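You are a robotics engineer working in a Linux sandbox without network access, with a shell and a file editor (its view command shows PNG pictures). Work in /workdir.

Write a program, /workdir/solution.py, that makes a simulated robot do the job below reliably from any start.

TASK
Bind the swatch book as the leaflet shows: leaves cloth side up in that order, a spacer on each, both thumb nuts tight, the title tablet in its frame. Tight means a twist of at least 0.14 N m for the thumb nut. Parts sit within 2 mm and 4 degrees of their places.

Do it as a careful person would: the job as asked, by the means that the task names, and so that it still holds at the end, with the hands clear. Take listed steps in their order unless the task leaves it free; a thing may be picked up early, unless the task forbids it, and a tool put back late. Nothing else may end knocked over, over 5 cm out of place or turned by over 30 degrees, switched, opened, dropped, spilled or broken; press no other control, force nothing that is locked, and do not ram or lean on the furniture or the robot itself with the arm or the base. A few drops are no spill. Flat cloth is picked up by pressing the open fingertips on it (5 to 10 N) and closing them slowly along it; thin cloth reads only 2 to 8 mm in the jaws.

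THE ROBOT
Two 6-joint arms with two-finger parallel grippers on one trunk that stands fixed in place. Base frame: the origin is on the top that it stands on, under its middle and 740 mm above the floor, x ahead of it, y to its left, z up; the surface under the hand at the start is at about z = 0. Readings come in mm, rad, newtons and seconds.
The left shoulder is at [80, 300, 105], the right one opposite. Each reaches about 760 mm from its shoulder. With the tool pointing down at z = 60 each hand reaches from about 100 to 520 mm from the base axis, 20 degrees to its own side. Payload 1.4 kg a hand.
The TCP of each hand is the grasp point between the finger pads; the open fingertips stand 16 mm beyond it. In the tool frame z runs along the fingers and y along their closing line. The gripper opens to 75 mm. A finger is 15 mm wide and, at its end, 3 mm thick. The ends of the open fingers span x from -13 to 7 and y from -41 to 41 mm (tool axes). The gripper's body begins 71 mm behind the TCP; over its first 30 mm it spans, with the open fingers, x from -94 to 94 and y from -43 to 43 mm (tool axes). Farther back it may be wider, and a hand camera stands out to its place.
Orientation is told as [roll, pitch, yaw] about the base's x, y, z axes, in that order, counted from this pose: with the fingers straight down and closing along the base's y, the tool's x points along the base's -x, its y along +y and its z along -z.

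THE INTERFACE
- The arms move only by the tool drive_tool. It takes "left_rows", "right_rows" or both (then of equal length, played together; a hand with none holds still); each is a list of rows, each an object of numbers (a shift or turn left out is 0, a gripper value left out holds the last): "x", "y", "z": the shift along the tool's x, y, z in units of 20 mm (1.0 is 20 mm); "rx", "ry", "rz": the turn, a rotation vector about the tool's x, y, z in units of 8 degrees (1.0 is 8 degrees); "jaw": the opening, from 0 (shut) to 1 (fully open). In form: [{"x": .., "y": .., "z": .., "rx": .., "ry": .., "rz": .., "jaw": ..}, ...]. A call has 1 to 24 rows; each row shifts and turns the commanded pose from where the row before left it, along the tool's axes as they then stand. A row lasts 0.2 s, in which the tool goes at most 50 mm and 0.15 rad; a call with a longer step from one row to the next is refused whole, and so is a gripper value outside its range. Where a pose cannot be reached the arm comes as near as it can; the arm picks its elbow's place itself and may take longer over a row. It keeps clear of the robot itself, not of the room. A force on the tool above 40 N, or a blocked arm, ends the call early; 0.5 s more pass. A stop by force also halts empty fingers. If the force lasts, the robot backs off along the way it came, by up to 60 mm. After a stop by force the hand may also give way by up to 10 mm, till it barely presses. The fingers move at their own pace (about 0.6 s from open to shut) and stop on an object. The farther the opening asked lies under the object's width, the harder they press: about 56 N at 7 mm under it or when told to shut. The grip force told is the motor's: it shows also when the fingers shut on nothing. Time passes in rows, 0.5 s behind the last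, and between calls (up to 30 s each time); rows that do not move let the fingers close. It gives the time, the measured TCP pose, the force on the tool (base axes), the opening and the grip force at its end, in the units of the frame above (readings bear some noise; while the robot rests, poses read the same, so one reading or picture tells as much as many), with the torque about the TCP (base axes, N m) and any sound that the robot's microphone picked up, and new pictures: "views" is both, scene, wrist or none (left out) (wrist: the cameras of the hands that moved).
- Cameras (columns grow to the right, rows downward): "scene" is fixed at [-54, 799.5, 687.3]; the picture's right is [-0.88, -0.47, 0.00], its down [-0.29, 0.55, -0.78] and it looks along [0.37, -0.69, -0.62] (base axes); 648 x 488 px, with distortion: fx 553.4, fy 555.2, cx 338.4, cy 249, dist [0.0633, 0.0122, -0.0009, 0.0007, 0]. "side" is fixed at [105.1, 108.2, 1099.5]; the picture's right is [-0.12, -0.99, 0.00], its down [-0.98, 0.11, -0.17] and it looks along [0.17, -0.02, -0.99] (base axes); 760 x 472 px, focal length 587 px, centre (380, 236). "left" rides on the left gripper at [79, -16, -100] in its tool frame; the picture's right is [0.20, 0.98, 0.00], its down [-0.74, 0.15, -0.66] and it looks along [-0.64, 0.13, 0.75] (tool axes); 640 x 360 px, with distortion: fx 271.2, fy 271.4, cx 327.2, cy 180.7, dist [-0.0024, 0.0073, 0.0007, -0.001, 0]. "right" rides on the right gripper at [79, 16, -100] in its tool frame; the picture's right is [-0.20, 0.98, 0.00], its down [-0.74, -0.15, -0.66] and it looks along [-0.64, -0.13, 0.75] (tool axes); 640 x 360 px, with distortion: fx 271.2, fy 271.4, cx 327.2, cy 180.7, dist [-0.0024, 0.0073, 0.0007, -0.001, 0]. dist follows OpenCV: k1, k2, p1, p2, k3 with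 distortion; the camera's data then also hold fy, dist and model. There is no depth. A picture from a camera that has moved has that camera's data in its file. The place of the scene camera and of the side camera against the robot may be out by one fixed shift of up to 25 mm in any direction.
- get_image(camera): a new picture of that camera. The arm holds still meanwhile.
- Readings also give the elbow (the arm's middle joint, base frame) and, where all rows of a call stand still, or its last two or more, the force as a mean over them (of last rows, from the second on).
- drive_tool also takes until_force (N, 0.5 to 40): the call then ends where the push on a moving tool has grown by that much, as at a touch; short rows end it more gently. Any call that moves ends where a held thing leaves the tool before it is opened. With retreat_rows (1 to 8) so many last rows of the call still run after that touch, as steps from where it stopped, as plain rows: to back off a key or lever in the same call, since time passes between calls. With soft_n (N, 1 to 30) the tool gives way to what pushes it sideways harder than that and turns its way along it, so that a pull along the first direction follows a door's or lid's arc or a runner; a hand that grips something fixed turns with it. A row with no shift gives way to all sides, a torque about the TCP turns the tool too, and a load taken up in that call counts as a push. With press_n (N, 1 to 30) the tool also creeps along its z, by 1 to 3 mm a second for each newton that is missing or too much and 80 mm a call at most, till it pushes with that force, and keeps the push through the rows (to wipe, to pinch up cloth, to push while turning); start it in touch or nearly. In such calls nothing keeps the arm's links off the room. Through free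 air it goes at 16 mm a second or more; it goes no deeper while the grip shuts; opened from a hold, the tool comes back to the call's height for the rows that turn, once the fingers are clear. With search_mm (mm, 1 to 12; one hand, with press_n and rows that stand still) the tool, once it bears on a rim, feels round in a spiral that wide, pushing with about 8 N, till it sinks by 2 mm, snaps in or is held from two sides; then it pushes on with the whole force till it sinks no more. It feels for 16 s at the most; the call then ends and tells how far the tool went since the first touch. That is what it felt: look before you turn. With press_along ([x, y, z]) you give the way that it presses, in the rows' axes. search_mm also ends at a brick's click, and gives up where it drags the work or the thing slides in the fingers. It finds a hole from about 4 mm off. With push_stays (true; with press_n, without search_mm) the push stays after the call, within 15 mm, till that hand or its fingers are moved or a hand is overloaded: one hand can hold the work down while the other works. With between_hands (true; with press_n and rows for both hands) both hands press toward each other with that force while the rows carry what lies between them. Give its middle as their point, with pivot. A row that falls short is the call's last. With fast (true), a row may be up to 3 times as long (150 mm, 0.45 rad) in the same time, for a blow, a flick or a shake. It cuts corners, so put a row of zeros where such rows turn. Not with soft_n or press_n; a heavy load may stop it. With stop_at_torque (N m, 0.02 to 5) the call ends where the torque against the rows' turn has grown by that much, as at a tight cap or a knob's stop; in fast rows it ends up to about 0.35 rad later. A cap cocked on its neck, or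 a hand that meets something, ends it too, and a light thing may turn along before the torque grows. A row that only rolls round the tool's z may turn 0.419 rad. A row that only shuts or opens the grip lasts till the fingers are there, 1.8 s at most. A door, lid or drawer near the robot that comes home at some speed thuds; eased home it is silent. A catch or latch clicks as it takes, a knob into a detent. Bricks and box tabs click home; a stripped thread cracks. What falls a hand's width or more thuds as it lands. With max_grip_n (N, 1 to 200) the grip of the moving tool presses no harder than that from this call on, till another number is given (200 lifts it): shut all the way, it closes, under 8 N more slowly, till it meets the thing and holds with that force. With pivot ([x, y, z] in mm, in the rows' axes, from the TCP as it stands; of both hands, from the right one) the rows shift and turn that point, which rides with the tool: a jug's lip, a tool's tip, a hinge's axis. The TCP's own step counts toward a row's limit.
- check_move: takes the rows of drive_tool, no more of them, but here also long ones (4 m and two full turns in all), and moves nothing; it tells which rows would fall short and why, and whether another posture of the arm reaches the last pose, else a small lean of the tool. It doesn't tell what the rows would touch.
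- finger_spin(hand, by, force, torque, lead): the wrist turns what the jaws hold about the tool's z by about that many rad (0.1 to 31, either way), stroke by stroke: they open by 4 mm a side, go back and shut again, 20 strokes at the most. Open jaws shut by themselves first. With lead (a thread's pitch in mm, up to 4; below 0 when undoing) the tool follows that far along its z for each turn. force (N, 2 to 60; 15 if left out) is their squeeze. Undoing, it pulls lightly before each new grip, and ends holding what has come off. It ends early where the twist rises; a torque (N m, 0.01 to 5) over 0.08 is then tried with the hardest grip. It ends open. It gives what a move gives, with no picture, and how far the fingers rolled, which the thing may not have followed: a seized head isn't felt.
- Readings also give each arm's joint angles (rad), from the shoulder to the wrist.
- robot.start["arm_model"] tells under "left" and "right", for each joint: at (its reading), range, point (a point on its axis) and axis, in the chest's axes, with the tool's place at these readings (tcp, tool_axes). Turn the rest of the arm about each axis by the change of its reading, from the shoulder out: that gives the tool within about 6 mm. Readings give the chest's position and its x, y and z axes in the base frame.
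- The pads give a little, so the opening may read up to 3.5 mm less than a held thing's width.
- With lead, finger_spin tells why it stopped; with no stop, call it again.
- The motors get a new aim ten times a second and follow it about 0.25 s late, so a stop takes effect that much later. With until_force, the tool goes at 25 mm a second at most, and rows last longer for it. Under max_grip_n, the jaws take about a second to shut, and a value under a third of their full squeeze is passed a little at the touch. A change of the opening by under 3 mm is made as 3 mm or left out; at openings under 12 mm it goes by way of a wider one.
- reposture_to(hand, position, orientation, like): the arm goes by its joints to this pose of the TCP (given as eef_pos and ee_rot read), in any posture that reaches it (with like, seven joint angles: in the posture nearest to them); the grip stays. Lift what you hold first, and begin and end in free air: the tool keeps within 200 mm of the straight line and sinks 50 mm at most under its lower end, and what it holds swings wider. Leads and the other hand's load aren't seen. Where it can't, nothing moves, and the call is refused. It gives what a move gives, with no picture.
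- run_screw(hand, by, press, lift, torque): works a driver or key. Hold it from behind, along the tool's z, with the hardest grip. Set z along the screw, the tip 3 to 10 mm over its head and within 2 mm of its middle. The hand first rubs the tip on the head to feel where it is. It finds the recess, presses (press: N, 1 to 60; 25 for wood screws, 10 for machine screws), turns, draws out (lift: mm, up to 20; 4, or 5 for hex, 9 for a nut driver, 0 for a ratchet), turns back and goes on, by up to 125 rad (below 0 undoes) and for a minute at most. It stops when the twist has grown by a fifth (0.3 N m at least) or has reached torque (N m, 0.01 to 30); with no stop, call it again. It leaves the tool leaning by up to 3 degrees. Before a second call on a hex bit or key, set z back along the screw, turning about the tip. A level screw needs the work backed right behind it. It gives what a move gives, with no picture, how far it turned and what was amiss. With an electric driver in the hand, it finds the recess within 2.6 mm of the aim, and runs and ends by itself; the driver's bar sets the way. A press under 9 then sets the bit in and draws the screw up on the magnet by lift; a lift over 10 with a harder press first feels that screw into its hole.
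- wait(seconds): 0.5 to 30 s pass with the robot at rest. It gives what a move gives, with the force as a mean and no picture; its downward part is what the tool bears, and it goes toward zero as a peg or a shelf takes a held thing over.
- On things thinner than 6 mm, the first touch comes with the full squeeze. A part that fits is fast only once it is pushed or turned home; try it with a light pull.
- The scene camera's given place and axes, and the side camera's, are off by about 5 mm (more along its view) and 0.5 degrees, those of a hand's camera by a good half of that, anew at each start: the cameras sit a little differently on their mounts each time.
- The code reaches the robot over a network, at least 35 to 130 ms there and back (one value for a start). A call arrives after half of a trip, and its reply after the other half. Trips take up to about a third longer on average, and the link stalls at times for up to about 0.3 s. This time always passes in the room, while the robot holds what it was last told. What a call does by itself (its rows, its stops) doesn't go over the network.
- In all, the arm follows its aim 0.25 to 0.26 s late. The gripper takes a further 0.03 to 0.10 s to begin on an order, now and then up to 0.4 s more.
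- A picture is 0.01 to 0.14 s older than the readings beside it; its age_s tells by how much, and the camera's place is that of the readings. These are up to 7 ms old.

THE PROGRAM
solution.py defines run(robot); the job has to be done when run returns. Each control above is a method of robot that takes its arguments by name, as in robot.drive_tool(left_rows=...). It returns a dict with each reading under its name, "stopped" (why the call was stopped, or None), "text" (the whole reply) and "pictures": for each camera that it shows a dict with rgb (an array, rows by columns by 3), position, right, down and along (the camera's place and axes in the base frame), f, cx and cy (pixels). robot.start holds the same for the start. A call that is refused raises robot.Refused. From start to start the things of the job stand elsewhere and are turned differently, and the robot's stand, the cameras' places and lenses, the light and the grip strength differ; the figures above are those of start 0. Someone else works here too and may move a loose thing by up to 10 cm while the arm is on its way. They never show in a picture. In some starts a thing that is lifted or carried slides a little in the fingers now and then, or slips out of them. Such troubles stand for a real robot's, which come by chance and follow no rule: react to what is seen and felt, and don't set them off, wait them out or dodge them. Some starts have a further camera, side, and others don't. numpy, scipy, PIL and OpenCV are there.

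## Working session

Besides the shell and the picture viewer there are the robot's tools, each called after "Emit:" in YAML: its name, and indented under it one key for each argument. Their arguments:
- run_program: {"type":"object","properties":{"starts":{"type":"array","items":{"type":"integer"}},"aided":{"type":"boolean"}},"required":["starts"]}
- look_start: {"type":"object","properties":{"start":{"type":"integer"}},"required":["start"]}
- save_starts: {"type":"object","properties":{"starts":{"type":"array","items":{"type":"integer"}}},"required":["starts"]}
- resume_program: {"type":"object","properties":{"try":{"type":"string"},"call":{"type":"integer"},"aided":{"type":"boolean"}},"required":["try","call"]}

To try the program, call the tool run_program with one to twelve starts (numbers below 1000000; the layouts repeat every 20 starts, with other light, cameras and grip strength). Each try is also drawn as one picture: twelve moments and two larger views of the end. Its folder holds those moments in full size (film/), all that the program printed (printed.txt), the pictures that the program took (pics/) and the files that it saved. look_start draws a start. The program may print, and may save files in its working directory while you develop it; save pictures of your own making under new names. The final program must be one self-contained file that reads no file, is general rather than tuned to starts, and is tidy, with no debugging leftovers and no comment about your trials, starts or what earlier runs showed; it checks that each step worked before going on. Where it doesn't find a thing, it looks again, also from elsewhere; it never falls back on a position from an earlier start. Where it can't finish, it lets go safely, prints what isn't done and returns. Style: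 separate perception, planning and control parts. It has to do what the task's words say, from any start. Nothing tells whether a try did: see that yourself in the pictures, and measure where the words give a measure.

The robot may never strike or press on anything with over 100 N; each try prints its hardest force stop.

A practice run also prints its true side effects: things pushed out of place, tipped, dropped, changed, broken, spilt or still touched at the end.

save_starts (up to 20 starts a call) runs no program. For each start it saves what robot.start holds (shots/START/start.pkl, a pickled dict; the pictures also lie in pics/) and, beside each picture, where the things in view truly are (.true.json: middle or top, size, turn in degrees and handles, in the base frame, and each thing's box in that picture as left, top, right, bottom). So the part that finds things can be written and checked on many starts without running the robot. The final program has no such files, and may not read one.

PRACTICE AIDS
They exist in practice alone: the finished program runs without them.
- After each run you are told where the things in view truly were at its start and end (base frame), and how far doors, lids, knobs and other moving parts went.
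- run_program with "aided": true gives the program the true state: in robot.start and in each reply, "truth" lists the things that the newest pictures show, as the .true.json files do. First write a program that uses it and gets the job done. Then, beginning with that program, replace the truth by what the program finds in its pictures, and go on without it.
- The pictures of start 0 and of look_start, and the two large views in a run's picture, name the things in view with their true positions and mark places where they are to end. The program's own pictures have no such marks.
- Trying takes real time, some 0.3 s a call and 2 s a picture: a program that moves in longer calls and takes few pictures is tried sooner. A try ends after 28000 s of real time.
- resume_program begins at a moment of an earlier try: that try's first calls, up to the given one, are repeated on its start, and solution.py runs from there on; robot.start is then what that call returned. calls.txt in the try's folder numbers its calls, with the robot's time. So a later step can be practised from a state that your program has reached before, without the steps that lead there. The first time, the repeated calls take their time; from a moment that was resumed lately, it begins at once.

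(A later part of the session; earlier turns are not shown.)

```bash
cd /workdir && cat src/5_planner.py; cat dev/logproxy.py; cat dev/util.py; cat build.py
```

```text
# ======================================================================================================
# Planning: views, grips, and free spots where a part is put down to be gripped anew
# ======================================================================================================

TRAVEL_HEIGHT = 70.0  # fingertips and load pass over the posts at this height
JAW_ROOM = 13.0  # how much wider than a part the jaws open
UPRIGHT = 15 * DEG

# Views over the left half of the table, mirrored for the right arm: x, y, z, yaw and lean in degrees
FIRST_VIEWS = ((290, 130, 200, -10, 14), (200, 150, 160, -10, 2), (200, 400, 160, 5, 3), (400, 250, 170, -10, 9))
FURTHER_VIEWS = ((330, 330, 160, -90, 0), (200, 220, 160, -100, 0), (380, 120, 200, -17, 25), (420, 420, 190, 10, 20),
                 (330, 400, 160, 80, 0), (200, 450, 160, 100, 0))


def tool_at_tips(point, yaw, lean):
    """The tool's pose with the lowest bit of the fingertips at a point."""
    tool = tool_pose((0, 0, 0), yaw, lean)
    lowest = min(carry(tool, (x, 0, FINGERTIP))[2] for x in (6.9, FINGER_SECTIONS[0][1]))
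    corner = carry(tool, (np.clip(15 * lean, -4, 5), 0, FINGERTIP))
    return shifted(tool, np.subtract(point, (*corner[:2], lowest)))


@functools.lru_cache(maxsize=None)
def hand_hull(opening):
    return Body("hand", hand_shape(opening) + [box((-94, 100), 43, (-125, -71), "finger")], np.eye(4))


def gap(body, others):
    """A lower bound of a body's distance from others, up to 30 mm."""
    points, least = body.points(), 30.0
    low, high = points.min(axis=0) - least, points.max(axis=0) + least
    for other in others:
        theirs = other.points()
        if np.all(theirs.max(axis=0) > low) and np.all(theirs.min(axis=0) < high):
            least = min(least, other.distance(points).min(), body.distance(theirs).min())
    return least


def lies_at(part, goal):
    """Whether a flat part lies in its place, with no corner raised."""
    place = inverse(goal) @ part.pose
    rise = (carry(place, part.skeleton) - part.skeleton)[:, 2].max()
    return length(place[:2, 3]) < 1.5 and abs(heading(place)) < 3 * DEG and abs(rise) < 2


def cant(part, place):
    """The sideways slope of a flat part that has one long edge propped up; otherwise 0."""
    angle = np.arctan2(place[2, 1], place[2, 2])
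    return angle if part.kind != "nut" and part.width * abs(np.sin(angle)) > 5 else 0.0


class ClearanceMap:
    """The horizontal distance from all that stands higher than a level."""

    CELL = 2.0
    CORNER = np.array([-100.0, -800.0])

    def __init__(self, bodies, level):
        free = np.ones((800, 450), np.uint8)
        for body in bodies:
            for solid in body.shape:
                corners = carry(body.pose, solid.corners)
                if corners[:, 2].max() > level:
                    cells = ((corners[:, :2] - self.CORNER) / self.CELL).round().astype(np.int32)
                    cv2.fillConvexPoly(free, cv2.convexHull(cells), 0)
        self.distance = cv2.distanceTransform(free, cv2.DIST_L2, 5) * self.CELL

    def at(self, points):
        cells = ((points[..., :2] - self.CORNER) / self.CELL).round().astype(int)
        cells = np.clip(cells, 0, np.array(self.distance.shape[::-1]) - 1)
        return self.distance[cells[..., 1], cells[..., 0]]


class Planner:
    """The first arm mounts the parts; the other brings what it can't reach.

    A grip is a part's pose in the tool's frame.
    """

    def __init__(self, scene, arms):
        self.scene, self.arms = scene, arms

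    def can_view(self, arm, tool):
        return arm.reaches(tool) and gap(hand_hull(FULL_OPENING).at(tool), self.scene.fixtures) > 20

    def table_views(self, arm, views):
        side, tools = np.sign(arm.foot[1]), []
        for x, y, z, yaw, lean in views:
            options = [tool_pose((x, side * y, z - drop), side * yaw * DEG, lean * DEG) for drop in (0, 20, 40, 60)]
            tools += [tool for tool in options if self.can_view(arm, tool)][:1]
        return tools

    def views_of(self, point, height, arms=None, slant=0.38):
        """Up to three views of a point from different sides, each as an arm and its pose. The line of sight slants
        against the fingers; the more it does, the nearer it passes between them."""
        views = []
        for arm in arms or sorted(self.arms, key=lambda other: length(point - other.foot)):
            for aside in (0, 55, -55, 90, -90, 28, -28):
                for lean in (0, 15, 30):
                    tool = tool_pose(UP * height, arm.bearing(point) + aside * DEG, lean * DEG)
                    eye, sight = (tool @ arm.mount)[:3, 3], tool[:3, :3] @ (-np.sin(slant), 0, np.cos(slant))
                    tool = shifted(tool, point - eye - sight * (point[2] - eye[2]) / sight[2])
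                    if len(views) < 3 and self.can_view(arm, tool):
                        views.append((arm, tool))
                        break
        return sorted(views, key=lambda view: (view[0].side, -view[1][1, 3]))

    def close_views(self, name, point):
        """Views of a part of a name at a point. A nut's stance shows best from aslant."""
        return self.views_of(point, 90, slant=0.55) if name == "nut" else self.views_of(point, 120)

    def leaflet_views(self):
        """Views of the place behind the board's middle."""
        middle = carry(self.scene.board.pose, (np.mean(BOARD_X), np.mean(BOARD_Y), 0))
        views = []
        for ahead, aside, lean in ((60, 30, 56), (30, 120, 58), (0, 60, 52)):
            for arm in self.arms:
                side = np.sign(arm.foot[1])
                tool = tool_pose(middle + (ahead, side * aside, 230), -side * aside / 350, lean * DEG)
                views += [(arm, tool)] * self.can_view(arm, tool)
        return views

    def obstacles(self, part):
        return [body for body in self.scene.bodies + self.scene.fixtures if body is not part]

    def grips(self, part, place, last):
        """Ways to take a part that lies at a place, the best first; last ones are fit for mounting it. The jaws stay
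        level on a canted part, and reach down to its lower edge."""
        canted = pose(turn((cant(part, place), 0, 0)))
        low = -part.width / 2 * abs(canted[2, 1])
        if part.kind == "nut":
            stations, heights = [0], [4.5]
            yaws, leans = range(0, 360, 30), [0] if last else [0, 20, 32]
        elif part.kind == "tablet":
            stations, heights = [0, -10], [1.0, 3.0]
            yaws, leans = ([0], [0, 15, 25, 32]) if last else ([0, 180], [0, 15, 25, 32, -15, -30])
        else:
            is_raised = place[2, 3] + low > self.scene.floor(carry(place, part.middle)) + 5
            heights = [-3.0, 0.0] if is_raised else [0.0, 1.5]
            if part.kind == "spacer":
                stations, yaws = ([0], [0]) if last else ([0, 22, -22], [0, 180])
            else:
                stations, yaws = ([5, -12, 22], [0]) if last else ([60, 30, 90, 5, 120], [0, 180])
            leans = [0, 12, 22] if last else [0, 20, -20, 30, -30]
        return [inverse(tool_at_tips((station, 0, low + height), yaw * DEG, lean * DEG)) @ canted
                for height in heights for lean in leans for station in stations for yaw in yaws]

    def can_hold(self, arm, part, place, grip, clearance=2.5, height=TRAVEL_HEIGHT):
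        """Whether the arm gets from a height down to this grip on a part at a place, its hand touching nothing."""
        tool = place @ inverse(grip)
        over = shifted(tool, UP * max(height + 3 - place[2, 3], 25))
        if not (arm.reaches(tool) and arm.reaches(over, 0.02)):
            return False
        hand = hand_hull(part.width + JAW_ROOM).at(shifted(tool, UP * (clearance + 1.2)))
        return gap(hand, self.obstacles(part)) > clearance

    def takes(self, part):
        """The arms and grips that can take a part up. Failing easy ones, the jaws may come down off centre, close to
        other things, or at the end of the arm's reach."""
        centred = self.grips(part, part.pose, last=False)
        for asides, clearance, height in (((0,), 2.5, TRAVEL_HEIGHT), ((0, 4, -4), 0.7, 35)):
            grips = [shifted(grip, (0, aside, 0)) for aside in asides for grip in centred]
            takes = [(arm, grip) for grip in grips for arm in self.arms
                     if self.can_hold(arm, part, part.pose, grip, clearance, height)]
            if takes:
                break
        return takes

    def spots(self, part, room, stance=np.eye(4)):
        """Places on the board with room around the part, those between the arms first."""
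        book, feet = self.scene.board.pose, np.array([arm.foot for arm in self.arms])
        step = 18.0 if part.kind == "nut" else 6.0
        grid = carry(book, list(itertools.product(np.arange(BOARD_X[0] + 20, BOARD_X[1] - 20, max(step, 12.0)),
                                                  np.arange(BOARD_Y[0] + 20, BOARD_Y[1] - 20, step), [BOARD_TOP])))
        reach = length(grid[:, None] - feet)
        grid = grid[np.argsort(reach.max(axis=1))][:np.sum(reach[:, 0] < 520)]
        free = ClearanceMap(self.obstacles(part), BOARD_TOP + 1)
        points = carry(stance, part.skeleton)
        stance = shifted(stance, -np.r_[carry(stance, part.middle)[:2], points[:, 2].min()])
        turns = [flat(yaw=heading(book) + yaw * DEG) @ stance
                 for yaw in sorted(range(-180, 180, 30 if part.kind == "nut" else 10), key=abs)]
        for position in grid[free.at(grid) > part.width / 2 + room]:
            for turned in turns:
                place = shifted(turned, position)
                if all(free.at(carry(place, part.skeleton * (1, share, 1))).min() > room for share in (1, 0.6, 0.2)):
                    yield place

    def release_place(self, part, spot, grip):
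        """Where a part is let go over a spot, so that the fingertips stay above what it will lie on."""
        tips = carry(spot @ inverse(grip), [(x, 0, FINGERTIP) for x in (6.9, FINGER_SECTIONS[0][1])])
        return shifted(spot, UP * max(0.0, carry(spot, part.skeleton)[:, 2].min() - tips[:, 2].min()))

    def can_leave(self, arm, part, spot, grip):
        return self.can_hold(arm, part, self.release_place(part, spot, grip), grip, 3)

    def refuge(self, arm):
        """A spot where an arm can leave its load: lying level if it can be, or else as the upright hand holds it."""
        part = arm.load
        level = pose(part.pose[:3, :3]) if part.kind == "nut" else np.eye(4)
        for room, stance in ((10, level), (10, pose(FINGERS_DOWN @ arm.grip[:3, :3])), (4, level)):
            for spot in itertools.islice(self.spots(part, room, stance), 2000):
                if self.can_leave(arm, part, spot, arm.grip):
                    return spot
        raise Trouble(f"there is no free spot for the {part.name}")

    def tips_on_board(self, part, place, grip):
        tips = [(0, side * (part.width + JAW_ROOM) / 2, FINGERTIP) for side in (1, -1)]
        return self.scene.over_board(carry(place @ inverse(grip), tips), inset=3).all()

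    def next_carry(self, part, goal):
        """The arm and grip for the next carry, and where to put the part down: None if it can go to its goal."""
        if part.kind == "nut" and tilt(part.pose) > UPRIGHT:
            return self.next_turn(part)
        if cant(part, part.pose):
            return self.next_shift(part, self.takes(part))
        mounter = self.arms[0]

        def fit_for_goal(place):
            return [grip for grip in self.grips(part, place, last=True) if self.goal_for(part, goal, grip) is not None]

        for grip in fit_for_goal(part.pose):
            if self.can_hold(mounter, part, part.pose, grip):
                return mounter, grip, None
        takes = self.takes(part)
        last_grips = fit_for_goal(flat(*self.scene.board.position[:2], BOARD_TOP))

        def suits_mounter(spot):
            return any(self.tips_on_board(part, spot, grip) and self.can_hold(mounter, part, spot, grip, 5)
                       for grip in last_grips)

        for room in (14, 7) if takes else ():
            spots = itertools.islice(filter(suits_mounter, self.spots(part, room)), 60)
            options = [(rank + 2000 * (1 + grip[2, 2]), arm, grip, spot)  # a leaning grip tilts the load on its way
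                       for rank, spot in enumerate(spots) for arm, grip in takes]
            for _, arm, grip, spot in sorted(options, key=lambda option: option[0]):
                if self.can_leave(arm, part, spot, grip):
                    return arm, grip, spot
        return self.next_shift(part, takes)

    def next_shift(self, part, takes):
        """A carry to some other spot, to go on from there. A canted part tips level as it is let go."""
        spots = list(itertools.islice(self.spots(part, 10, pose(turn((cant(part, part.pose), 0, 0)))), 300))
        for arm, grip in takes:
            for spot in spots:
                if length(spot[:3, 3] - part.position) > 30 and self.can_leave(arm, part, spot, grip):
                    return arm, grip, spot
        raise Lost(part, "offers no grip within reach")

    def next_turn(self, nut):
        """A carry that leaves a toppled nut as upright as can be: the hand takes it leaning one way and lets it go
        leaning the other."""
        head, axis = carry(nut.pose, UP * NUT_HEAD), nut.pose[:3, 2]
        tips = head - UP * min(7.5, head[2] - nut.points()[:, 2].min() - 1)
        yaws = np.arange(0, 360, 30) * DEG if axis[2] < -0.9 else np.arctan2(axis[1], axis[0]) + np.array([0, np.pi])
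        leans, options = np.array([0, 15, -15, 26, -26, 33, -33, 38, -38]) * DEG, []
        for yaw, lean in itertools.product(yaws, leans):
            grip = inverse(tool_at_tips(tips, yaw, lean)) @ nut.pose
            for arm in self.arms:
                if self.can_hold(arm, nut, nut.pose, grip):
                    stances = [(tool_pose((0, 0, 0), 0, last) @ grip, last) for last in leans]
                    options += [(max(tilt(stance), UPRIGHT) + 0.1 * (abs(lean) + abs(last)), arm, grip, stance)
                                for stance, last in stances]
        for _, arm, grip, stance in sorted(options, key=lambda option: option[0])[:40]:
            for spot in itertools.islice(self.spots(nut, 25, stance), 480):
                if self.scene.over_board(spot[:3, 3], inset=35) and self.can_leave(arm, nut, spot, grip):
                    return arm, grip, spot
        raise Lost(nut, "has toppled and offers no grip within reach")

    def goal_for(self, part, goal, grip, margin=0.06):
        """The goal, for a nut turned to suit the wrist, if the mounting arm reaches it with this grip; or None."""
        arm = self.arms[0]
        if part.kind == "nut":
            goal = flat(*goal[:3, 3], arm.bearing(goal[:3, 3]) - tool_yaw(inverse(grip)))
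        place = self.release_place(part, goal, grip)
        tool = place @ inverse(grip)
        over = shifted(tool, UP * (TRAVEL_HEIGHT + 3 - place[2, 3]))
        return goal if arm.reaches(tool, margin) and arm.reaches(over, margin - 0.04) else None

    def grips_along(self, arm, cover):
        """Free places for a nut along the cover's middle line, each with the tool's pose that would take it."""
        nuts = [part for part in self.scene.parts if part.kind == "nut" and part.fitted]
        for station in range(-30, 150, 14):
            place = cover.pose @ flat(station, 0, cover.thickness)
            tool = place @ tool_at_tips(UP * 4.5, 0, 0)
            if arm.reaches(tool) and all(length(place[:3, 3] - nut.position) > 20 for nut in nuts):
                yield place, tool

    def straddle(self, place, yaw):
        """An arm and its pose with the fingertips just over the tablet at a place, turned by a yaw against it."""
        for lean in (0, 12, 24):
            for arm in sorted(self.arms, key=lambda other: length(place[:3, 3] - other.foot)):
                for half in (0, np.pi):
                    tool = place @ tool_at_tips(UP * (TABLET[2] + 1.5), yaw + half, lean * DEG)
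                    if arm.reaches(tool, 0.15) and arm.reaches(shifted(tool, UP * 30)):
                        return arm, tool
        raise Trouble("the frame is out of reach")
import pickle as _pk, time as _time, traceback as _tb, sys as _sys
np.set_printoptions(precision=2,suppress=True,linewidth=250)
_LOG=dict(n=0,k=-1,data=[],job=None)
class Proxy:
    def __init__(s,robot,n=0): s._r=robot; s.start=robot.start; _LOG['n']=n; s.Refused=robot.Refused; _LOG['truth']=robot.start.get('truth');_LOG['t']=robot.start['t']
    def __getattr__(s,k):
        f=getattr(s._r,k)
        def call(**kw):
            _LOG['n']+=1; r=f(**kw);_LOG['t']=r.get('t',_LOG['t'])
            if r.get('stopped') and 'stop_at_torque' not in kw: print('   STOPPED',_LOG['n'],k,r['stopped'])
            if 'sound' in r.get('text',''): print('   SOUND',_LOG['n'],[l for l in r['text'].split('\n') if 'sound' in l])
            if r.get('truth'): _LOG['truth']=r['truth']
            if k=='get_image': _LOG['k']+=1
            return r
        return call
def tw(a,b): return twist_between(a,b)*[1,1,1,57.3,57.3,57.3]
def pz(p): return np.r_[p[:3,3],Rotation.from_matrix(p[:3,:3]).as_euler('xyz',degrees=True)].round(1)
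def _things():
    T=_LOG.get('truth') or []
    return T.get('things',T) if isinstance(T,dict) else T
def _world():
    for t in _things():
        if t['name']=='binding board': _LOG['by']=t['centre'][1]
    b=_LOG['job'].scene.board
    return flat(330,_LOG['by']+57,0,-90*DEG)@inverse(b.pose) if 'by' in _LOG and b else None
def truth_of(body):
    W=_world()
    if W is None: return ''
    mid=carry(W,body.centre)
    T=[t for t in _things() if body.name.split()[0] in t['name'] and 'centre' in t]
    if not T: return 'no truth'
    t=min(T,key=lambda t:length(np.array(t['centre'])-mid));return 'ERR %s yaw %.1f/%s tilt %.1f/%s'%((mid-t['centre']).round(1),heading(W@body.pose)/DEG,t['yaw'],tilt(body.pose)/DEG,t['tilt'])
def _wrap(cls,name,after):
    f=getattr(cls,name)
    def g(self,*a,**k): return after(f,self,*a,**k)
    setattr(cls,name,g)
def _note(sc,arm,pic):
    _LOG['data'].append(dict(n=_LOG['n'],k=_LOG['k'],side=arm.side,pose=pic.pose,mount=arm.mount,opening=arm.opening,bodies=[(b.name,b.pose,b.held) for b in sc.bodies],leaflet=sc.leaflet and sc.leaflet.pose))
def _look(f,self,arm,*a,**k):
    _LOG['fit']=None;before=arm.pose;g=arm.grip;was=[p for p in self.parts if p.found];t=_time.process_time();pic=f(self,arm,*a,**k);t=_time.process_time()-t
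    fit=_LOG['fit'];n=sum(fit.count.values());sup=sum(fit.count[b]*fit.support[b] for b in fit.count)/max(n,1)
    print('  look',_LOG['n'],arm.side[0],pz(arm.pose)[:3].round(),'innov',tw(before,arm.pose).round(1),'n%d %.2f'%(n,sup),'t%.1f'%t,'F',arm.reply.get(arm.side+'_contact_force'),*['GONE '+p.name for p in was if not p.found])
    if arm.load: print('      load %.2f'%arm.load.support,pz(arm.load.pose),'dgrip',tw(g,arm.grip).round(1),'slide %.1f'%arm.load.slide if arm.load.kind=='nut' else '',truth_of(arm.load))
    _note(self,arm,pic);return pic
_wrap(Scene,'look',_look)
def _sc(f,self,*a,**k):
    r=f(self,*a,**k);_LOG['fit']=_LOG.get('fit') or r;_LOG['wide']=r;return r
_wrap(Scene,'fit_camera',_sc)
def _doubt(f,self):
    print('  DOUBT %.2f'%_LOG['fit'].share);_LOG['fit']=_LOG['wide'];f(self)
_wrap(Calibration,'doubt',_doubt)
for _n in ('bind','survey'):
    def _tr(f,self,*a):
        try: return f(self,*a)
        except Exception: _tb.print_exc(file=_sys.stdout);raise
    _wrap(Job,_n,_tr)
def _measure(f,self,pic,body,*a,**k):
    b=body.pose;r=f(self,pic,body,*a,**k);print('      measure',body.name,'%.2f'%body.support,pz(body.pose),'d',tw(b,body.pose).round(1),truth_of(body));return r
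_wrap(Scene,'measure',_measure)
def _enter(f,self,part,place):
    f(self,part,place);print('    FOUND',part.name,pz(part.pose),truth_of(part))
_wrap(Scene,'enter',_enter)
def _find(f,self,pics):
    t=_time.process_time();h=f(self,pics);print('  find_parts',len(pics),'t%.1f'%(_time.process_time()-t),'missing',[p.name for p in self.scene.parts if not p.found],'hints',[(round(float(s),2),n,p.round().tolist()) for s,n,p in h[:5]]);return h
_wrap(Finder,'find_parts',_find)
def _book(f,self,arm):
    r=f(self,arm);print('  find_book',_LOG['n'],arm.side,r,pz(self.scene.board.pose) if r else '');return r
_wrap(Finder,'find_book',_book)
def _leaflet(f,self,pic):
    r=f(self,pic);print('  leaflet',r,pz(self.scene.leaflet.pose) if r else '');return r
_wrap(Finder,'read_leaflet',_leaflet)
def _jaws(f,self,*a,**k):
    r=f(self,*a,**k)
    if a[0]==0 or len(a)>1: print('      jaws',_LOG['n'],self.opening,self.reply[self.side+'_grasp_force'])
    return r
_wrap(Arm,'set_jaws',_jaws)
def _home(f,self,target,*a,**k):
    n=_LOG['n'];f(self,target,*a,**k);print('      home_in',_LOG['n'],'tries',_LOG['n']-n,tw(target,self.pose))
_wrap(Arm,'home_in',_home)
def _roll(f,self,angle,*a,**k):
    j=self.joints[5];r=f(self,angle,*a,**k)
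    if angle>0: print('      roll',_LOG['n'],'%.2f'%angle,'%.2f->%.2f'%(j,self.joints[5]),r,pz(self.pose)[:3],'F',self.reply[self.side+'_contact_force'],'T',self.reply[self.side+'_ft_torque'][2])
    return r
_wrap(Arm,'roll',_roll);_wrap(Arm,'stroke',_roll)
def _twist(f,self):
    r=f(self);print('      twist %.3f'%r);return r
_wrap(Arm,'twist',_twist)
def _serr(f,self,tablet,goal):
    r=f(self,tablet,goal);print('      SEATED',_LOG['n'],r,tw(goal,tablet.pose),[(t['centre'],t['yaw'],t['tilt']) for t in _things() if 'tablet' in t['name'] or 'front' in t['name']]);return r
_wrap(Handling,'is_seated',_serr)
def _stir(f,self,*a,**k):
    print(_LOG['n'],'== nudge',a[1:]);return f(self,*a,**k)
_wrap(Handling,'nudge',_stir)
for _n in ('pick','put_down','thread','screw','seat'):
    def _step(f,self,arm,*a,_n=_n,**k):
        part=arm.load or a[0]
        print(_LOG['n'],'==',_n,arm.side,part.name,'t',_LOG['t'],pz(part.pose) if _n=='pick' else pz(a[0]),('tool '+str(pz(part.pose@inverse(a[1])))) if _n=='pick' else '');return f(self,arm,*a,**k)
    _wrap(Handling,_n,_step)
def _press(f,self,arm,top,aside,depth):
    r=f(self,arm,top,aside,depth);print('      PRESS',_LOG['n'],arm.load.name,aside,pz(r),'tool xy',(inverse(arm.holding(top))@arm.pose)[:2,3].round(1),[t['centre'] for t in _things() if arm.load.kind=='nut' and 'nut' in t['name'] and t['centre'][2]>50]);return r
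_wrap(Handling,'press',_press)
def save_state():
    job=_LOG['job'];keep=[(a.robot,a.reply) for a in job.arms],job.failures,job.finder.__dict__.pop('fits',None),job.finder.__dict__.pop('trials',None)
    for a in job.arms: a.robot=None;a.reply={k:v for k,v in a.reply.items() if k not in('pictures',)}
    job.failures=None
    _pk.dump((_LOG['n'],_LOG.get('by'),job),open('state_%04d.pkl'%_LOG['n'],'wb'))
    for a,(r,p) in zip(job.arms,keep[0]): a.robot=r;a.reply=p
    job.failures=keep[1]
    _pk.dump(_LOG['data'],open('data.pkl','wb'))
def _next(f,self,name,*a):
    save_state();print(_LOG['n'],'#### next',name,'t',_LOG['t'],'cpu %.0f'%_time.process_time());return f(self,name,*a)
_wrap(Job,'next_part',_next)
def _mount(f,self,name,*a):
    self.cursor+=1
    if self.cursor<=len(self.pile): return self.pile[self.cursor-1]
    r=f(self,name,*a);self.pile.append(r);return r
_wrap(Job,'mount',_mount)
def _survey(f,self):
    self.cursor=0;self.order=self.order or f(self);return self.order
_wrap(Job,'survey',_survey)
def _init(f,self,*a):
    _LOG['job']=self;self.pile=[];self.order=None;f(self,*a)
_wrap(Job,'__init__',_init)
import types as _ty
_m=_sys.modules['sol']=_ty.ModuleType('sol')
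for _k,_v in list(globals().items()):
    if isinstance(_v,type) and _v.__module__==__name__: _v.__module__='sol';setattr(_m,_k,_v)
def resume(robot,path):
    n,by,job=_pk.load(open(path,'rb'));robot=Proxy(robot,n);_LOG['job']=job
    if by is not None: _LOG['by']=by
    for a in job.arms: a.robot=robot
    job.failures=(Trouble,robot.Refused)
    sc=job.scene;sc.back_cover.shape=back_cover_shape();sc.fixtures[0].shape=Scene().fixtures[0].shape
    for p,q in zip(sc.parts,Scene().parts): p.shape,p.skeleton,p.middle=q.shape,q.skeleton,q.middle
    return job
_run=run
def run(robot):
    import io,contextlib
    out=open('log.txt','w',buffering=1)
    with contextlib.redirect_stdout(out):
        try:
            if 'STATE' in globals():
                job=resume(robot,STATE);EXPERIMENT(job) if 'EXPERIMENT' in globals() else job.work()
            else: _run(Proxy(robot))
        except Exception: _tb.print_exc(file=out)
        finally: _pk.dump(_LOG['data'],open('data.pkl','wb'))
        print('END',_LOG['n'],'t',_LOG['t'],'cpu %.0f'%_time.process_time())
    L=open('log.txt').read().split('\n')
    print('\n'.join([l[:110] for l in L if l.startswith(('Trying','The ','Not done','END','Traceback','A thumb')) or 'Error' in l][-8:]))
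def _follow(f,self,*a):
    b=self.board.pose;r=f(self,*a);print('  FOLLOW',_LOG['n'],r,tw(b,self.board.pose));return r
_wrap(Scene,'follow_board',_follow)
import sys; sys.path.insert(0,'/workdir/dev')
from sol import *
from grid import grid
import pickle, time
np.set_printoptions(precision=2,suppress=True,linewidth=200)
def read_pose(rd,s): return pose(Rotation.from_euler('xyz',rd[s+'_ee_rot']).as_matrix()@FINGERS_DOWN,rd[s+'_eef_pos'])
def data_pose(d):
    u,_,vt=np.linalg.svd(np.stack([d['right'],d['down'],d['along']],1));return pose(u@vt,d['position'])
def overlay(pic,bodies,scene=None,k=2,gamma=0.7):
    im=np.clip((pic.rgb[...,::-1]/255)**gamma*255,0,255).astype(np.uint8)
    im=cv2.resize(im,None,fx=k,fy=k,interpolation=cv2.INTER_CUBIC)
    cs,_=cv2.findContours(cv2.resize(pic.covered,None,fx=k,fy=k,interpolation=cv2.INTER_NEAREST),cv2.RETR_LIST,cv2.CHAIN_APPROX_NONE)
    cv2.drawContours(im,cs,-1,(255,150,0),1)
    o=Outline([pic],bodies,scene or bodies)
    if len(o.points):
        off,f=o.matches(2.0)
        for p,a,b in zip(o.views[0][1],off,f):
            cv2.circle(im,tuple(np.round(((p+.5)*k-.5)*16).astype(int)),16 if k<3 else 24,(0,255,0) if b and abs(a)<1 else (0,255,255) if b else (0,0,255),-1,cv2.LINE_AA,4)
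    return im
def scene_of(by):
    book=flat(330,by+57,0,-90*DEG)
    S=((1,1,.15),(.15,.15,.5))
    B=[Body('board',board_shape(),book),Body('back',back_cover_shape(),shifted(book,UP*6),((.4,.4,.05),(.05,.05,.2)))]
    for c,dy in dict(yellow=215,purple=305,blue=395,red=-305,green=-395).items(): B.append(Body(c,leaf_shape(c),flat(353,by+dy,14),S))
    B.append(Body('front',front_cover_shape(),flat(353,by-215,14),S))
    for dy in (160,270,380,-270,-380): B.append(Body('spacer',spacer_shape(),flat(255,by+dy,14,-90*DEG),S))
    B.append(Body('tablet',tablet_shape(),flat(455,by+80,14,-90*DEG),S))
    return B

import glob,json,os
def body_named(name,place,held=False):
    if name=='board': b=Body(name,board_shape(),place)
    elif name=='back cover': b=Body(name,back_cover_shape(),place,((0.3, 0.3, 0.05), (0.05, 0.05, 0.15)))
    elif name.endswith('leaf'): b=Part('leaf',name.split()[0])
    else: b=Part(name)
    b.pose=place;b.held=held;b.found=True;return b
def load_run(run):
    D=pickle.load(open(f'/workdir/runs/{run}/data.pkl','rb'));fs=sorted((f for f in glob.glob(f'/workdir/runs/{run}/pics/*.png') if '/000_' not in f and f.endswith(('left.png','right.png'))),key=lambda f:int(os.path.basename(f).split('_')[0]))
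    for d in D: d['file']=fs[d['k']]
    return {d['n']:d for d in D}
def raw(f):
    data=json.load(open(f[:-3]+'json'));data['rgb']=cv2.imread(f)[...,::-1];return data
def restore(d):
    pic=Picture(raw(d['file']),d['pose']);pic.cover(hand_model(round(d['opening'])).at(d['pose']@inverse(d['mount'])),3)
    sc=Scene();B=[body_named(*b) for b in d['bodies']];sc.board,sc.back_cover,sc.parts=B[0],B[1],B[2:]
    if d.get('leaflet') is not None: sc.leaflet=Body('leaflet',leaflet_shape(),d['leaflet']);sc.fixtures.append(sc.leaflet)
    return pic,sc
def pz(p): return np.r_[p[:3,3],Rotation.from_matrix(p[:3,:3]).as_euler('xyz',degrees=True)].round(1)
import glob,sys
src=''.join(open(f).read() for f in sorted(glob.glob('/workdir/src/[0-9]*.py')))
open('/workdir/dev/sol.py','w').write(src)
if len(sys.argv)>1:
    extra='' if sys.argv[1]=='final' else ''.join('\n\n'+open(f).read() for f in sys.argv[1:])
    open('/workdir/solution.py','w').write(src+extra)
```

```bash
cd /workdir && head -80 runs/048_start314/log.txt; ls runs/048_start314 | head -40
```

```text
  find_book 7 left True [319.1  37.    0.    0.    0.  -91.8]
  look 9 l [288. 130. 200.] innov [-0.5  0.2 -0.6 -0.1  0.1  0. ] n433 0.90 t0.1 F [4.1, -1.7, 4.1]
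  look 11 l [202. 150. 159.] innov [ 1.1  0.2 -0.4  0.1 -0.3  0.1] n467 0.89 t0.1 F [1.6, -1.5, 1.0]
  look 13 l [202. 397. 159.] innov [ 1.9 -3.5 -0.6  0.2 -0.3  0. ] n117 0.97 t0.1 F [1.7, -1.1, 2.7]
  look 15 l [400. 251. 171.] innov [0.3 1.  0.4 0.1 0.1 0.1] n125 0.90 t0.0 F [-4.7, 1.1, -2.3]
  find_book 22 right True [319.1  37.    0.    0.    0.  -91.8]
  look 24 r [ 290. -132.  200.] innov [-0.  -0.6 -0.4 -0.1 -0.   0. ] n422 0.89 t0.1 F [-2.1, -2.3, -2.3]
  look 26 r [ 204. -150.  160.] innov [ 1.7 -0.3 -0.1 -0.1  0.1 -0. ] n533 0.85 t0.1 F [1.6, 1.6, 2.4]
  DOUBT 0.78
  look 28 r [ 201. -395.  163.] innov [ 1.8  4.9  4.3 -0.  -0.1 -0.1] n161 0.88 t0.1 F [-0.7, 2.2, -1.9]
  look 30 r [ 399. -250.  172.] innov [ 0.2 -0.7  0.5  0.3  0.1 -0.2] n131 0.95 t0.1 F [-8.2, -2.2, -4.8]
  look 33 l [418.  11. 230.] innov [ 0.1  0.4 -0.4  0.   0.   0.1] n0 0.00 t0.0 F [-2.2, 5.1, -4.4]
  leaflet ['red', 'yellow', 'green', 'blue', 'purple'] [538.2 -22.8  11.2   0.   30.   -1.8]
    FOUND red leaf [ 330.3 -324.1   14.     0.     0.    -2.1] ERR [-0.5  1.1 -0.2] yaw -0.3/0.0 tilt 0.0/0
    FOUND yellow leaf [347.  193.9  14.    0.    0.   -1.9] ERR [ 0.  -0.4 -0.2] yaw -0.1/0.0 tilt 0.0/0
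    FOUND green leaf [ 327.6 -416.    14.     0.     0.    -1.9] ERR [-0.4 -0.7 -0.2] yaw -0.2/0.0 tilt 0.0/0
    FOUND blue leaf [351.6 375.1  14.    0.    0.   -1.7] ERR [-1.   1.  -0.2] yaw 0.1/0.0 tilt 0.0/0
    FOUND purple leaf [349.4 283.8  14.    0.    0.   -1.9] ERR [-0.3 -0.5 -0.2] yaw -0.1/0.0 tilt 0.0/0
    FOUND front cover [ 333.1 -234.7   14.     0.     0.    -2.1] ERR [-0.5  0.6 -0.4] yaw -0.3/0.0 tilt 0.0/0
    FOUND spacer [250.1 253.1  14.    0.    0.  -91.9] ERR [-0.6  0.8 -0.5] yaw -90.1/-90.0 tilt 0.0/0
    FOUND spacer [ 233.7 -285.8   14.     0.     0.   -91.9] ERR [-0.3  1.6 -0.5] yaw -90.1/-90.0 tilt 0.0/0
    FOUND spacer [ 230.6 -397.2   14.     0.     0.   -91.4] ERR [ 0.   0.2 -0.5] yaw -89.6/-90.0 tilt 0.0/0
    FOUND spacer [253.7 362.4  14.    0.    0.  -92.1] ERR [-0.4  0.2 -0.5] yaw -90.4/-90.0 tilt 0.0/0
    FOUND spacer [ 209.2 -346.3    6.     0.     0.   -91.9] ERR [-22.9  50.4  -8.5] yaw -90.1/-90.0 tilt 0.0/0
    FOUND tablet [445.1  56.3  14.    0.    0.  -91.1] ERR [ 0.3  0.2 -0.5] yaw -89.3/-90.0 tilt 0.0/0
  find_parts 8 t9.0 missing ['nut', 'nut'] hints [(0.61, 'nut', [494.0, 80.0, 13.0]), (0.6, 'nut', [495.0, 80.0, 13.0]), (0.59, 'nut', [496.0, 80.0, 13.0]), (0.54, 'nut', [308.0, 125.0, 13.0]), (0.48, 'nut', [495.0, 81.0, 13.0])]
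  look 35 l [499. 141.  88.] innov [-5.5  3.2 -3.4  0.2  0.7  0.1] n522 0.88 t0.2 F [-4.1, 1.7, -1.1]
  look 37 l [452. 126.  88.] innov [ 2.4  1.1 -0.   0.1 -0.3 -0.1] n398 0.88 t0.1 F [7.5, -1.7, 1.9]
  DOUBT 0.47
  look 39 l [455.  85.  92.] innov [-7.6  4.  -0.8 -0.2  0.2  0.3] n557 0.80 t0.4 F [-4.4, 2.8, -0.9]
    FOUND nut [495.2  80.5   6.    0.    0.    0. ] ERR [-0.3 -0.1  0. ] yaw 1.8/127.0 tilt 0.0/0
  find_parts 11 t0.8 missing ['nut'] hints [(0.54, 'nut', [308.0, 125.0, 13.0]), (0.48, 'nut', [309.0, 126.0, 13.0]), (0.46, 'nut', [307.0, 130.0, 13.0]), (0.45, 'nut', [309.0, 126.0, 13.0]), (0.41, 'nut', [308.0, 125.0, 13.0])]
  look 41 l [297. 156.  92.] innov [ 3.9 -0.4 -0.2 -0.  -0.1 -0.1] n856 0.86 t0.3 F [3.3, -1.8, 2.3]
  look 43 l [328. 153.  89.] innov [ 2.1 -0.9  0.1  0.2 -0.2  0.1] n729 0.92 t0.2 F [-4.6, 4.3, -2.5]
  look 46 l [274. 133.  90.] innov [-1.7  0.4 -0.1 -0.1 -0.3 -0.5] n873 0.86 t0.3 F [1.5, -0.6, -0.7]
    FOUND nut [308.6 125.4   6.    0.    0.    0. ] ERR [-0.2  0.   0. ] yaw 1.8/92.0 tilt 0.0/0
  find_parts 14 t0.5 missing [] hints []
The leaflet's order is red, yellow, green, blue, purple.
46 #### next red leaf t 81.1 cpu 16
46 == pick right red leaf t 81.1 [ 330.3 -324.1   14.     0.     0.    -2.1] tool [ 390.3 -326.3   27.   180.     0.   177.9]
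  look 51 r [ 389. -330.   68.] innov [-1.2 -3.2 -0.5  0.5 -0.3  0.1] n703 0.83 t0.3 F [0.1, 0.3, 0.7]
      measure red leaf 0.85 [ 330.8 -325.1   14.    -0.     0.    -1.6] d [ 0.4 -1.   0.  -0.   0.   0.5] ERR [-0.   0.5 -0.2] yaw 0.2/0.0 tilt 0.0/0
  look 53 r [ 390. -326.   41.] innov [-0.3 -0.5  0.2  0.3 -0.2  0.1] n746 0.82 t0.3 F [-1.3, 0.3, 0.9]
      measure red leaf 0.92 [ 330.6 -325.6   14.     0.     0.    -1.4] d [-0.2 -0.4  0.   0.  -0.   0.2] ERR [-0.2  0.3 -0.2] yaw 0.4/0.0 tilt 0.0/0
      jaws 56 53.0 33.6
  look 58 r [ 390. -327.   41.] innov [-0.1  0.2 -0.3  0.2 -0.1 -0.1] n568 0.74 t0.6 F [0.1, 0.2, -0.3]
      load 0.95 [ 329.1 -324.8   30.3    0.     0.6   -1.8] dgrip [-0.1  0.3 -0.8  0.3  0.1  0.3]  ERR [-0.6 -0.3  0.4] yaw 0.0/0.0 tilt 0.6/1
58 == put_down right red leaf t 101.9 [191.6 -59.6   6.    0.    0.   68.2] 
  look 62 r [214.  -5.  44.] innov [-0.9 -1.6 -2.  -0.7  0.4  0.1] n489 0.82 t0.4 F [0.1, 0.1, 1.1]
      load 0.81 [191.8 -61.7  33.4  -0.4   2.2  68.8] dgrip [ 0.2 -0.3 -0.7  0.4  2.  -0.4]  ERR [-1.2  0.2  1.9] yaw 70.6/70.0 tilt 2.2/3
  look 68 r [214.  -4.  56.] innov [-0.1 -0.8 -1.3 -0.  -0.1  0.1] n701 0.88 t0.3 F [0.4, 0.0, -1.0]
      measure red leaf 0.93 [191.9 -61.    6.   -0.    0.   68.3] d [ 0.3 -1.4  0.  -0.   0.   0. ] ERR [-0.6  0.6 -0.2] yaw 70.0/70.0 tilt 0.0/0
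69 #### next red leaf t 116.5 cpu 24
69 == pick left red leaf t 116.5 [191.9 -61.    6.   -0.    0.   68.3] tool [193.7 -56.4  22.  180.    0.   68.3]
  look 74 l [196. -58.  59.] innov [ 3.1 -1.3 -3.2  0.6 -0.2  0.1] n751 0.88 t0.3 F [-2.7, 9.0, -2.2]
      measure red leaf 1.00 [191.6 -61.8   6.   -0.    0.   68.1] d [-0.3 -0.8  0.   0.  -0.  -0.2] ERR [-0.8 -0.2 -0.2] yaw 69.9/70.0 tilt 0.0/0
  look 76 l [194. -56.  33.] innov [ 0.4  0.7 -0.8  0.1 -0.2 -0. ] n659 0.85 t0.2 F [1.4, -1.3, 0.9]
      measure red leaf 0.92 [191.7 -62.1   6.   -0.   -0.   68.1] d [ 0.1 -0.3  0.   0.  -0.   0. ] ERR [-0.7 -0.5 -0.2] yaw 69.9/70.0 tilt 0.0/0
      jaws 79 53.0 33.5
  look 81 l [194. -58.  35.] innov [ 0.5 -0.1 -0.3 -0.1 -0.3 -0.1] n529 0.82 t0.3 F [1.5, -5.6, -0.4]
      load 0.97 [192.1 -61.4  18.5   0.6  -0.6  68.8] dgrip [-0.3  0.1  0.1  0.1  0.1 -0.7]  ERR [-0.9  0.3  0.9] yaw 70.6/71.0 tilt 0.9/1
81 == put_down left red leaf t 137.2 [ 235.    82.2    6.     0.     0.  -111.8] 
  look 86 l [232.  79.  45.] innov [-2.2  1.6  0.5 -0.4  0.1 -0.1] n562 0.86 t0.3 F [3.8, -2.1, 0.7]
      load 0.86 [ 233.2   83.4   28.5    0.4   -0.3 -111.4] dgrip [-0.   0.1  0.1  0.1 -0.1 -0. ]  ERR [-0.4 -0.   0.6] yaw -109.6/-110.0 tilt 0.5/0
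  look 92 l [234.  76.  52.] innov [-0.2 -0.1 -0.7 -0.2  0.   0.1] n682 0.78 t0.5 F [1.0, 0.4, -0.5]
      measure red leaf 0.45 [ 235.    82.2    6.     0.     0.  -111.8] d [0. 0. 0. 0. 0. 0.] ERR [ 2.1  1.  -5.2] yaw -110.0/-110.0 tilt 0.0/9
      measure red leaf 0.97 [ 233.6   81.    15.4    8.     4.4 -111.8] d [-1.4 -1.3  9.4  1.2 -9.1 -0.3] ERR [ 0.4 -0.2 -0.3] yaw -110.0/-110.0 tilt 9.2/9
Trying again: the red leaf is not where it was.
93 #### next red leaf t 156.8 cpu 29
  look 96 l [208.  48. 121.] innov [ 0.3  0.8 -0.5  0.1  0.1 -0.1] n1027 0.80 t0.7 F [0.0, 1.2, -0.9]
  look 98 l [223.  42. 119.] innov [-0.3 -1.7 -1.5  0.2 -0.6 -0.1] n787 0.79 t0.6 F [-1.3, 0.2, -0.7]
  look 100 l [232.  27. 119.] innov [ 1.  -1.4 -0.9  0.  -0.1  0.1] n621 0.86 t0.2 F [-0.8, 3.8, -2.1]
    FOUND red leaf [ 233.7   81.    15.4    8.     4.5 -111.9] ERR [ 0.4 -0.2 -0.4] yaw -110.1/-110.0 tilt 9.2/9
  find_parts 3 t0.0 missing [] hints []
100 == pick left red leaf t 169.6 [ 233.7   81.    15.4    8.     4.5 -111.9] tool [222.3  52.5  22.3 180.   -4.5  68.1]
  look 104 l [222.  52.  62.] innov [-0.3  0.3 -0.8  0.  -0.2 -0.2] n751 0.93 t0.2 F [1.9, -4.2, 1.8]
      measure red leaf 0.97 [ 233.7   80.9   15.4    8.     4.5 -111.8] d [-0.1 -0.   0.  -0.   0.   0.1] ERR [ 0.4 -0.2 -0.3] yaw -110.0/-110.0 tilt 9.2/9
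  look 106 l [222.  52.  37.] innov [ 0.7  0.1 -0.2 -0.1 -0.3 -0.1] n791 0.91 t0.3 F [0.4, 0.2, 1.5]
      measure red leaf 0.96 [ 233.6   81.    15.4    8.     4.5 -111.8] d [-0.1  0.1 -0.  -0.  -0.   0. ] ERR [ 0.3 -0.2 -0.3] yaw -110.0/-110.0 tilt 9.2/9
      jaws 110 52.8 34.1
calls.txt
data.pkl
film
film.png
log.txt
pics
printed.txt
solution.py
state_0046.pkl
state_0069.pkl
state_0093.pkl
state_0121.pkl
state_0157.pkl
state_0187.pkl
state_0231.pkl
state_0274.pkl
state_0296.pkl
state_0321.pkl
state_0340.pkl
state_0377.pkl
state_0400.pkl
state_0430.pkl
state_0459.pkl
state_0465.pkl
state_0513.pkl
state_0541.pkl
state_0567.pkl
state_0603.pkl
state_0628.pkl
state_0653.pkl
state_0682.pkl
state_0838.pkl
state_0843.pkl
state_0856.pkl
state_0888.pkl
state_1062.pkl
state_1095.pkl
state_1125.pkl
state_1154.pkl
```

```bash
cd /workdir && cat src/2_edges.py | sed -n 1,120p; sed -n 120,204p src/1_shapes.py
```

```text
# ======================================================================================================
# Perception: fitting bodies and the camera to the edges in a picture
# ======================================================================================================

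# Relative changes of R, G and B as brightness and two hues; shadows hardly change the hues.
OPPONENT = np.array([[1 / 3, 1 / 3, 1 / 3], [0.9, 0.0, -0.9], [-0.5, 1.0, -0.5]])
LIGHTINGS = ((0.4, 1.0), (0.9, 1.0), (0.7, 0.45))  # how bright upright faces, and a held body, may be
FARTHEST = 600.0  # edges beyond this distance are not used
GAMMA = 1.7  # edges blur evenly in RGB values raised to this power


class Picture:
    """A hand camera's picture. Its pose has x to the right, y down and z along the view."""

    def __init__(self, data, place):
        self.rgb = data["rgb"].astype(np.float32)
        self.focal = np.array([data["f"], data.get("fy", data["f"])])
        self.centre = np.array([data["cx"], data["cy"]])
        self.distortion = np.array(data.get("dist", np.zeros(5)), float)
        self.pose = place
        self.covered = np.zeros(self.rgb.shape[:2], np.uint8)
        self.plan = None

    @property
    def eye(self):
        return self.pose[:3, 3]

    def project(self, points):
        """Pixels of points; those behind the camera or far aside land outside the picture."""
        local = (points - self.eye) @ self.pose[:3, :3]
        depth = np.maximum(local[..., 2], 1e-3)
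        x, y = np.clip(local[..., 0] / depth, -2, 2), np.clip(local[..., 1] / depth, -2, 2)
        k1, k2, p1, p2, k3 = self.distortion
        r2 = x * x + y * y
        gain = 1 + r2 * (k1 + r2 * (k2 + r2 * k3))
        bent = [x * gain + 2 * p1 * x * y + p2 * (r2 + 2 * x * x), y * gain + p1 * (r2 + 2 * y * y) + 2 * p2 * x * y]
        return np.stack(bent, axis=-1) * self.focal + self.centre

    def cover(self, body, margin):
        """Marks the pixels that a body, the hand, takes up."""
        self.covered[:] = 0
        for solid in body.shape:
            outline = cv2.convexHull(self.project(carry(body.pose, solid.corners)).round().astype(np.int32))
            cv2.fillConvexPoly(self.covered, outline, 1)
        self.covered = cv2.dilate(self.covered, np.ones((2 * margin + 1,) * 2, np.uint8))

    def shows(self, pixels, border=3):
        size = np.array(self.covered.shape[::-1])
        inside = np.all((pixels >= border) & (pixels <= size - 1 - border), axis=-1)
        nearest = np.clip(pixels, 0, size - 1).astype(int)
        return inside & (self.covered[nearest[..., 1], nearest[..., 0]] == 0)

    def shows_well(self, body, distance):
        return length(body.centre - self.eye) < distance and self.shows(self.project(body.points())).mean() > 0.6

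    def colours(self, pixels):
        """Colours at a two-dimensional array of pixels."""
        pixels = pixels.astype(np.float32)
        return cv2.remap(self.rgb, pixels[..., 0], pixels[..., 1], cv2.INTER_LINEAR, borderMode=cv2.BORDER_REPLICATE)

    def resemblance(self, other, point):
        """The correlation with another picture, both blurred, around the pixel of a point."""
        blurred = [cv2.GaussianBlur(picture.rgb.sum(axis=-1), (0, 0), 2.5) for picture in (self, other)]
        return np.corrcoef([cv2.getRectSubPix(grey, (30, 30), self.project(point)).ravel() for grey in blurred])[0, 1]


def cast_rays(bodies, eye, targets):
    """What the rays through the targets meet: the share of the way to it, its colour, if it is upright and held."""
    rays = targets - eye
    way = np.full(len(rays), np.inf)
    colour = np.tile(np.array(COLOURS["table"], float), (len(rays), 1))
    upright, held = np.zeros((2, len(rays)), bool)
    for body in bodies:
        local_eye, local_rays = carry(inverse(body.pose), eye), rays @ body.pose[:3, :3]
        for solid in body.shape:
            normals = solid.planes[:, :3]
            speed = local_rays @ normals.T
            crossing = -(normals @ local_eye + solid.planes[:, 3]) / np.where(speed == 0, 1e-12, speed)
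            entries = np.where(speed < 0, crossing, -np.inf)
            entry, leave = entries.max(axis=1), np.where(speed >= 0, crossing, np.inf).min(axis=1)
            hit = (entry > 0) & (entry < leave) & (entry < way)
            way[hit], colour[hit], held[hit] = entry[hit], COLOURS[solid.colour], body.held
            upright[hit] = (normals @ body.pose[2, :3])[entries[hit].argmax(axis=1)] < 0.5
    return way, colour, upright, held


def edge_points(picture, body, spacing):
    """Points on a body's edges, about spacing pixels apart, and the edges' directions there."""
    eye = carry(inverse(body.pose), picture.eye)
    segments = carry(body.pose, np.vstack([solid.edges(eye) for solid in body.shape if solid.sharp]))
    spans = segments[:, 1] - segments[:, 0]
    sizes = length(spans)
    counts = np.where(sizes < 4, 1, sizes - 2).astype(int) * (sizes > 0.7)
    index = np.repeat(np.arange(len(segments)), counts)
    along = np.arange(len(index)) - np.repeat(np.cumsum(counts) - counts / 2 - 0.5, counts)
    directions = unit(spans)[index]
    points = segments.mean(axis=1)[index] + along[:, None] * directions
    pixels = picture.project(points)
    steps = np.minimum(length(np.diff(pixels, axis=0, prepend=pixels[:1])), spacing)
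    keep = np.diff(np.cumsum(steps) // spacing, prepend=-1) > 0
    keep &= picture.shows(pixels) & (length(points - picture.eye) < FARTHEST)
    return points[keep], directions[keep]


def visible_edges(picture, bodies, scene, spacing):
    """For points on the edges that should show: where they are, whose they are, their colour steps under each
    lighting, their pixels, the normals there, and how many pixels a shift moves them along these."""
    found = [edge_points(picture, body, spacing * min(1.0, body.size / 60)) for body in bodies]
    owner = np.concatenate([np.full(len(points), k) for k, (points, _) in enumerate(found)])
    points, directions = (np.vstack(column) for column in zip(*found))
    distance = length(points - picture.eye)
    aside = unit(np.cross(points - picture.eye, directions)) * (0.8 * distance / picture.focal[0])[:, None]
    met = cast_rays(scene, picture.eye, np.vstack([points, points + aside, points - aside]))
    way, colour, upright, held = (value.reshape(3, len(points), *value.shape[1:]) for value in met)
    steps = []
    for side_light, hand_light in LIGHTINGS:
        _, ahead, behind = colour * (np.where(upright, side_light, 1.0) * np.where(held, hand_light, 1.0))[..., None]
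        steps.append((ahead - behind) / ((ahead + behind) / 2 + 8) @ OPPONENT.T)

def nut_shape():
    sections = ((6.5, (0, 5.3)), ((8.1, 10.8), (5.3, 6.8)), (10.8, (6.8, 12.3)), ((10.8, 6.0), (12.3, 14)))
    return [Cylinder(0, radius, heights, "brass") for radius, heights in sections]


def riser_shape(kind):
    """The two bars on which a flat part is laid out, in that part's frame."""
    stations, half_width = {"spacer": ((-12, 12), 10), "tablet": ((-15, 15), 10)}.get(kind, ((0, 114.5), 18))
    return [box((x - 3, x + 3), half_width, (BOARD_TOP - RISER_TOP, -0.5), "block") for x in stations]


def leaflet_shape():
    """The origin lies at the middle of its foot; x points into the sheet, and z up along it."""
    return [box((0, 4), 210, (0, 297), "paper")]


# Sections of the finger on the tool's +y side with the jaws shut, from its tip up: z, then the x of its back
# and the y of its pad and of its outside. Its front, which faces the camera, lies at x = 6.9.
FINGER_SECTIONS = ((16.0, -5.2, -0.1, 2.7), (-10.4, -28.1, 0.7, 7.45), (-45.3, -59.4, 3.3, 21.85))


def hand_shape(opening):
    shape = [box((-20, 12), 42, (-90, -63), "finger", sharp=False)]
    for side in (1, -1):
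        sections = [(np.array([(6.9, pad, z), (6.9, outside, z), (back, pad, z), (back, pad + 2.8, z)])
                     + (0, opening / 2, 0)) * (1, side, 1) for z, back, pad, outside in FINGER_SECTIONS]
        shape += [Solid(np.vstack(sections[k:k + 2]), "finger") for k in (0, 1)]
        shape.append(box((-60, 7), side * (opening / 2 + np.array([3, 24])), (-72, -45.3), "finger", sharp=False))
    return shape


class Body:
    """A rigid thing. slack holds how far it may be from its pose: mm along, and degrees about, its own axes."""

    def __init__(self, name, shape, place, slack=None):
        self.name, self.shape, self.pose, self.slack = name, shape, place, slack
        self.held = False
        self.skeleton = np.vstack([solid.skeleton() for solid in shape])
        self.size = np.ptp(self.skeleton, axis=0).max()
        self.middle = (self.skeleton.min(axis=0) + self.skeleton.max(axis=0)) / 2

    @property
    def position(self):
        return self.pose[:3, 3]

    @property
    def centre(self):
        return carry(self.pose, self.middle)

    def points(self):
        return carry(self.pose, self.skeleton)

    def distance(self, points):
        """A lower bound of each point's distance from the body; negative inside."""
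        local = carry(inverse(self.pose), points)
        depths = [local @ solid.planes[:, :3].T + solid.planes[:, 3] for solid in self.shape]
        return np.min([depth.max(axis=-1) for depth in depths], axis=0)

    def at(self, place):
        """A copy at another place."""
        other = copy.copy(self)
        other.pose = place
        return other


class Part(Body):
    """A loose part. Its origin lies on its underside: between its holes, or else at its middle."""

    RESTING = ((1.0, 1.0, 0.15), (0.15, 0.15, 0.5))
    #        kind: how wide it is across the fingers, and how much it adds to the pile at the posts
    SIZES = {"leaf": (54, 2.4), "spacer": (54, 3.0), "front cover": (56, 5.0), "tablet": (22, 0), "nut": (22, 0)}

    def __init__(self, kind, cloth=None):
        shapes = {"leaf": lambda: leaf_shape(cloth), "spacer": spacer_shape, "front cover": front_cover_shape,
                  "tablet": tablet_shape, "nut": nut_shape}
        super().__init__(f"{cloth} leaf" if cloth else kind, shapes[kind](), np.eye(4), self.RESTING)
        self.kind = kind
        self.width, self.thickness = self.SIZES[kind]
        self.found = self.fitted = False
        self.gone = False  # it went missing from its pose, and has not been looked for yet
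        self.support = self.slide = 0.0  # of its latest measurement

    def lose(self):
        self.found, self.gone = False, True
```

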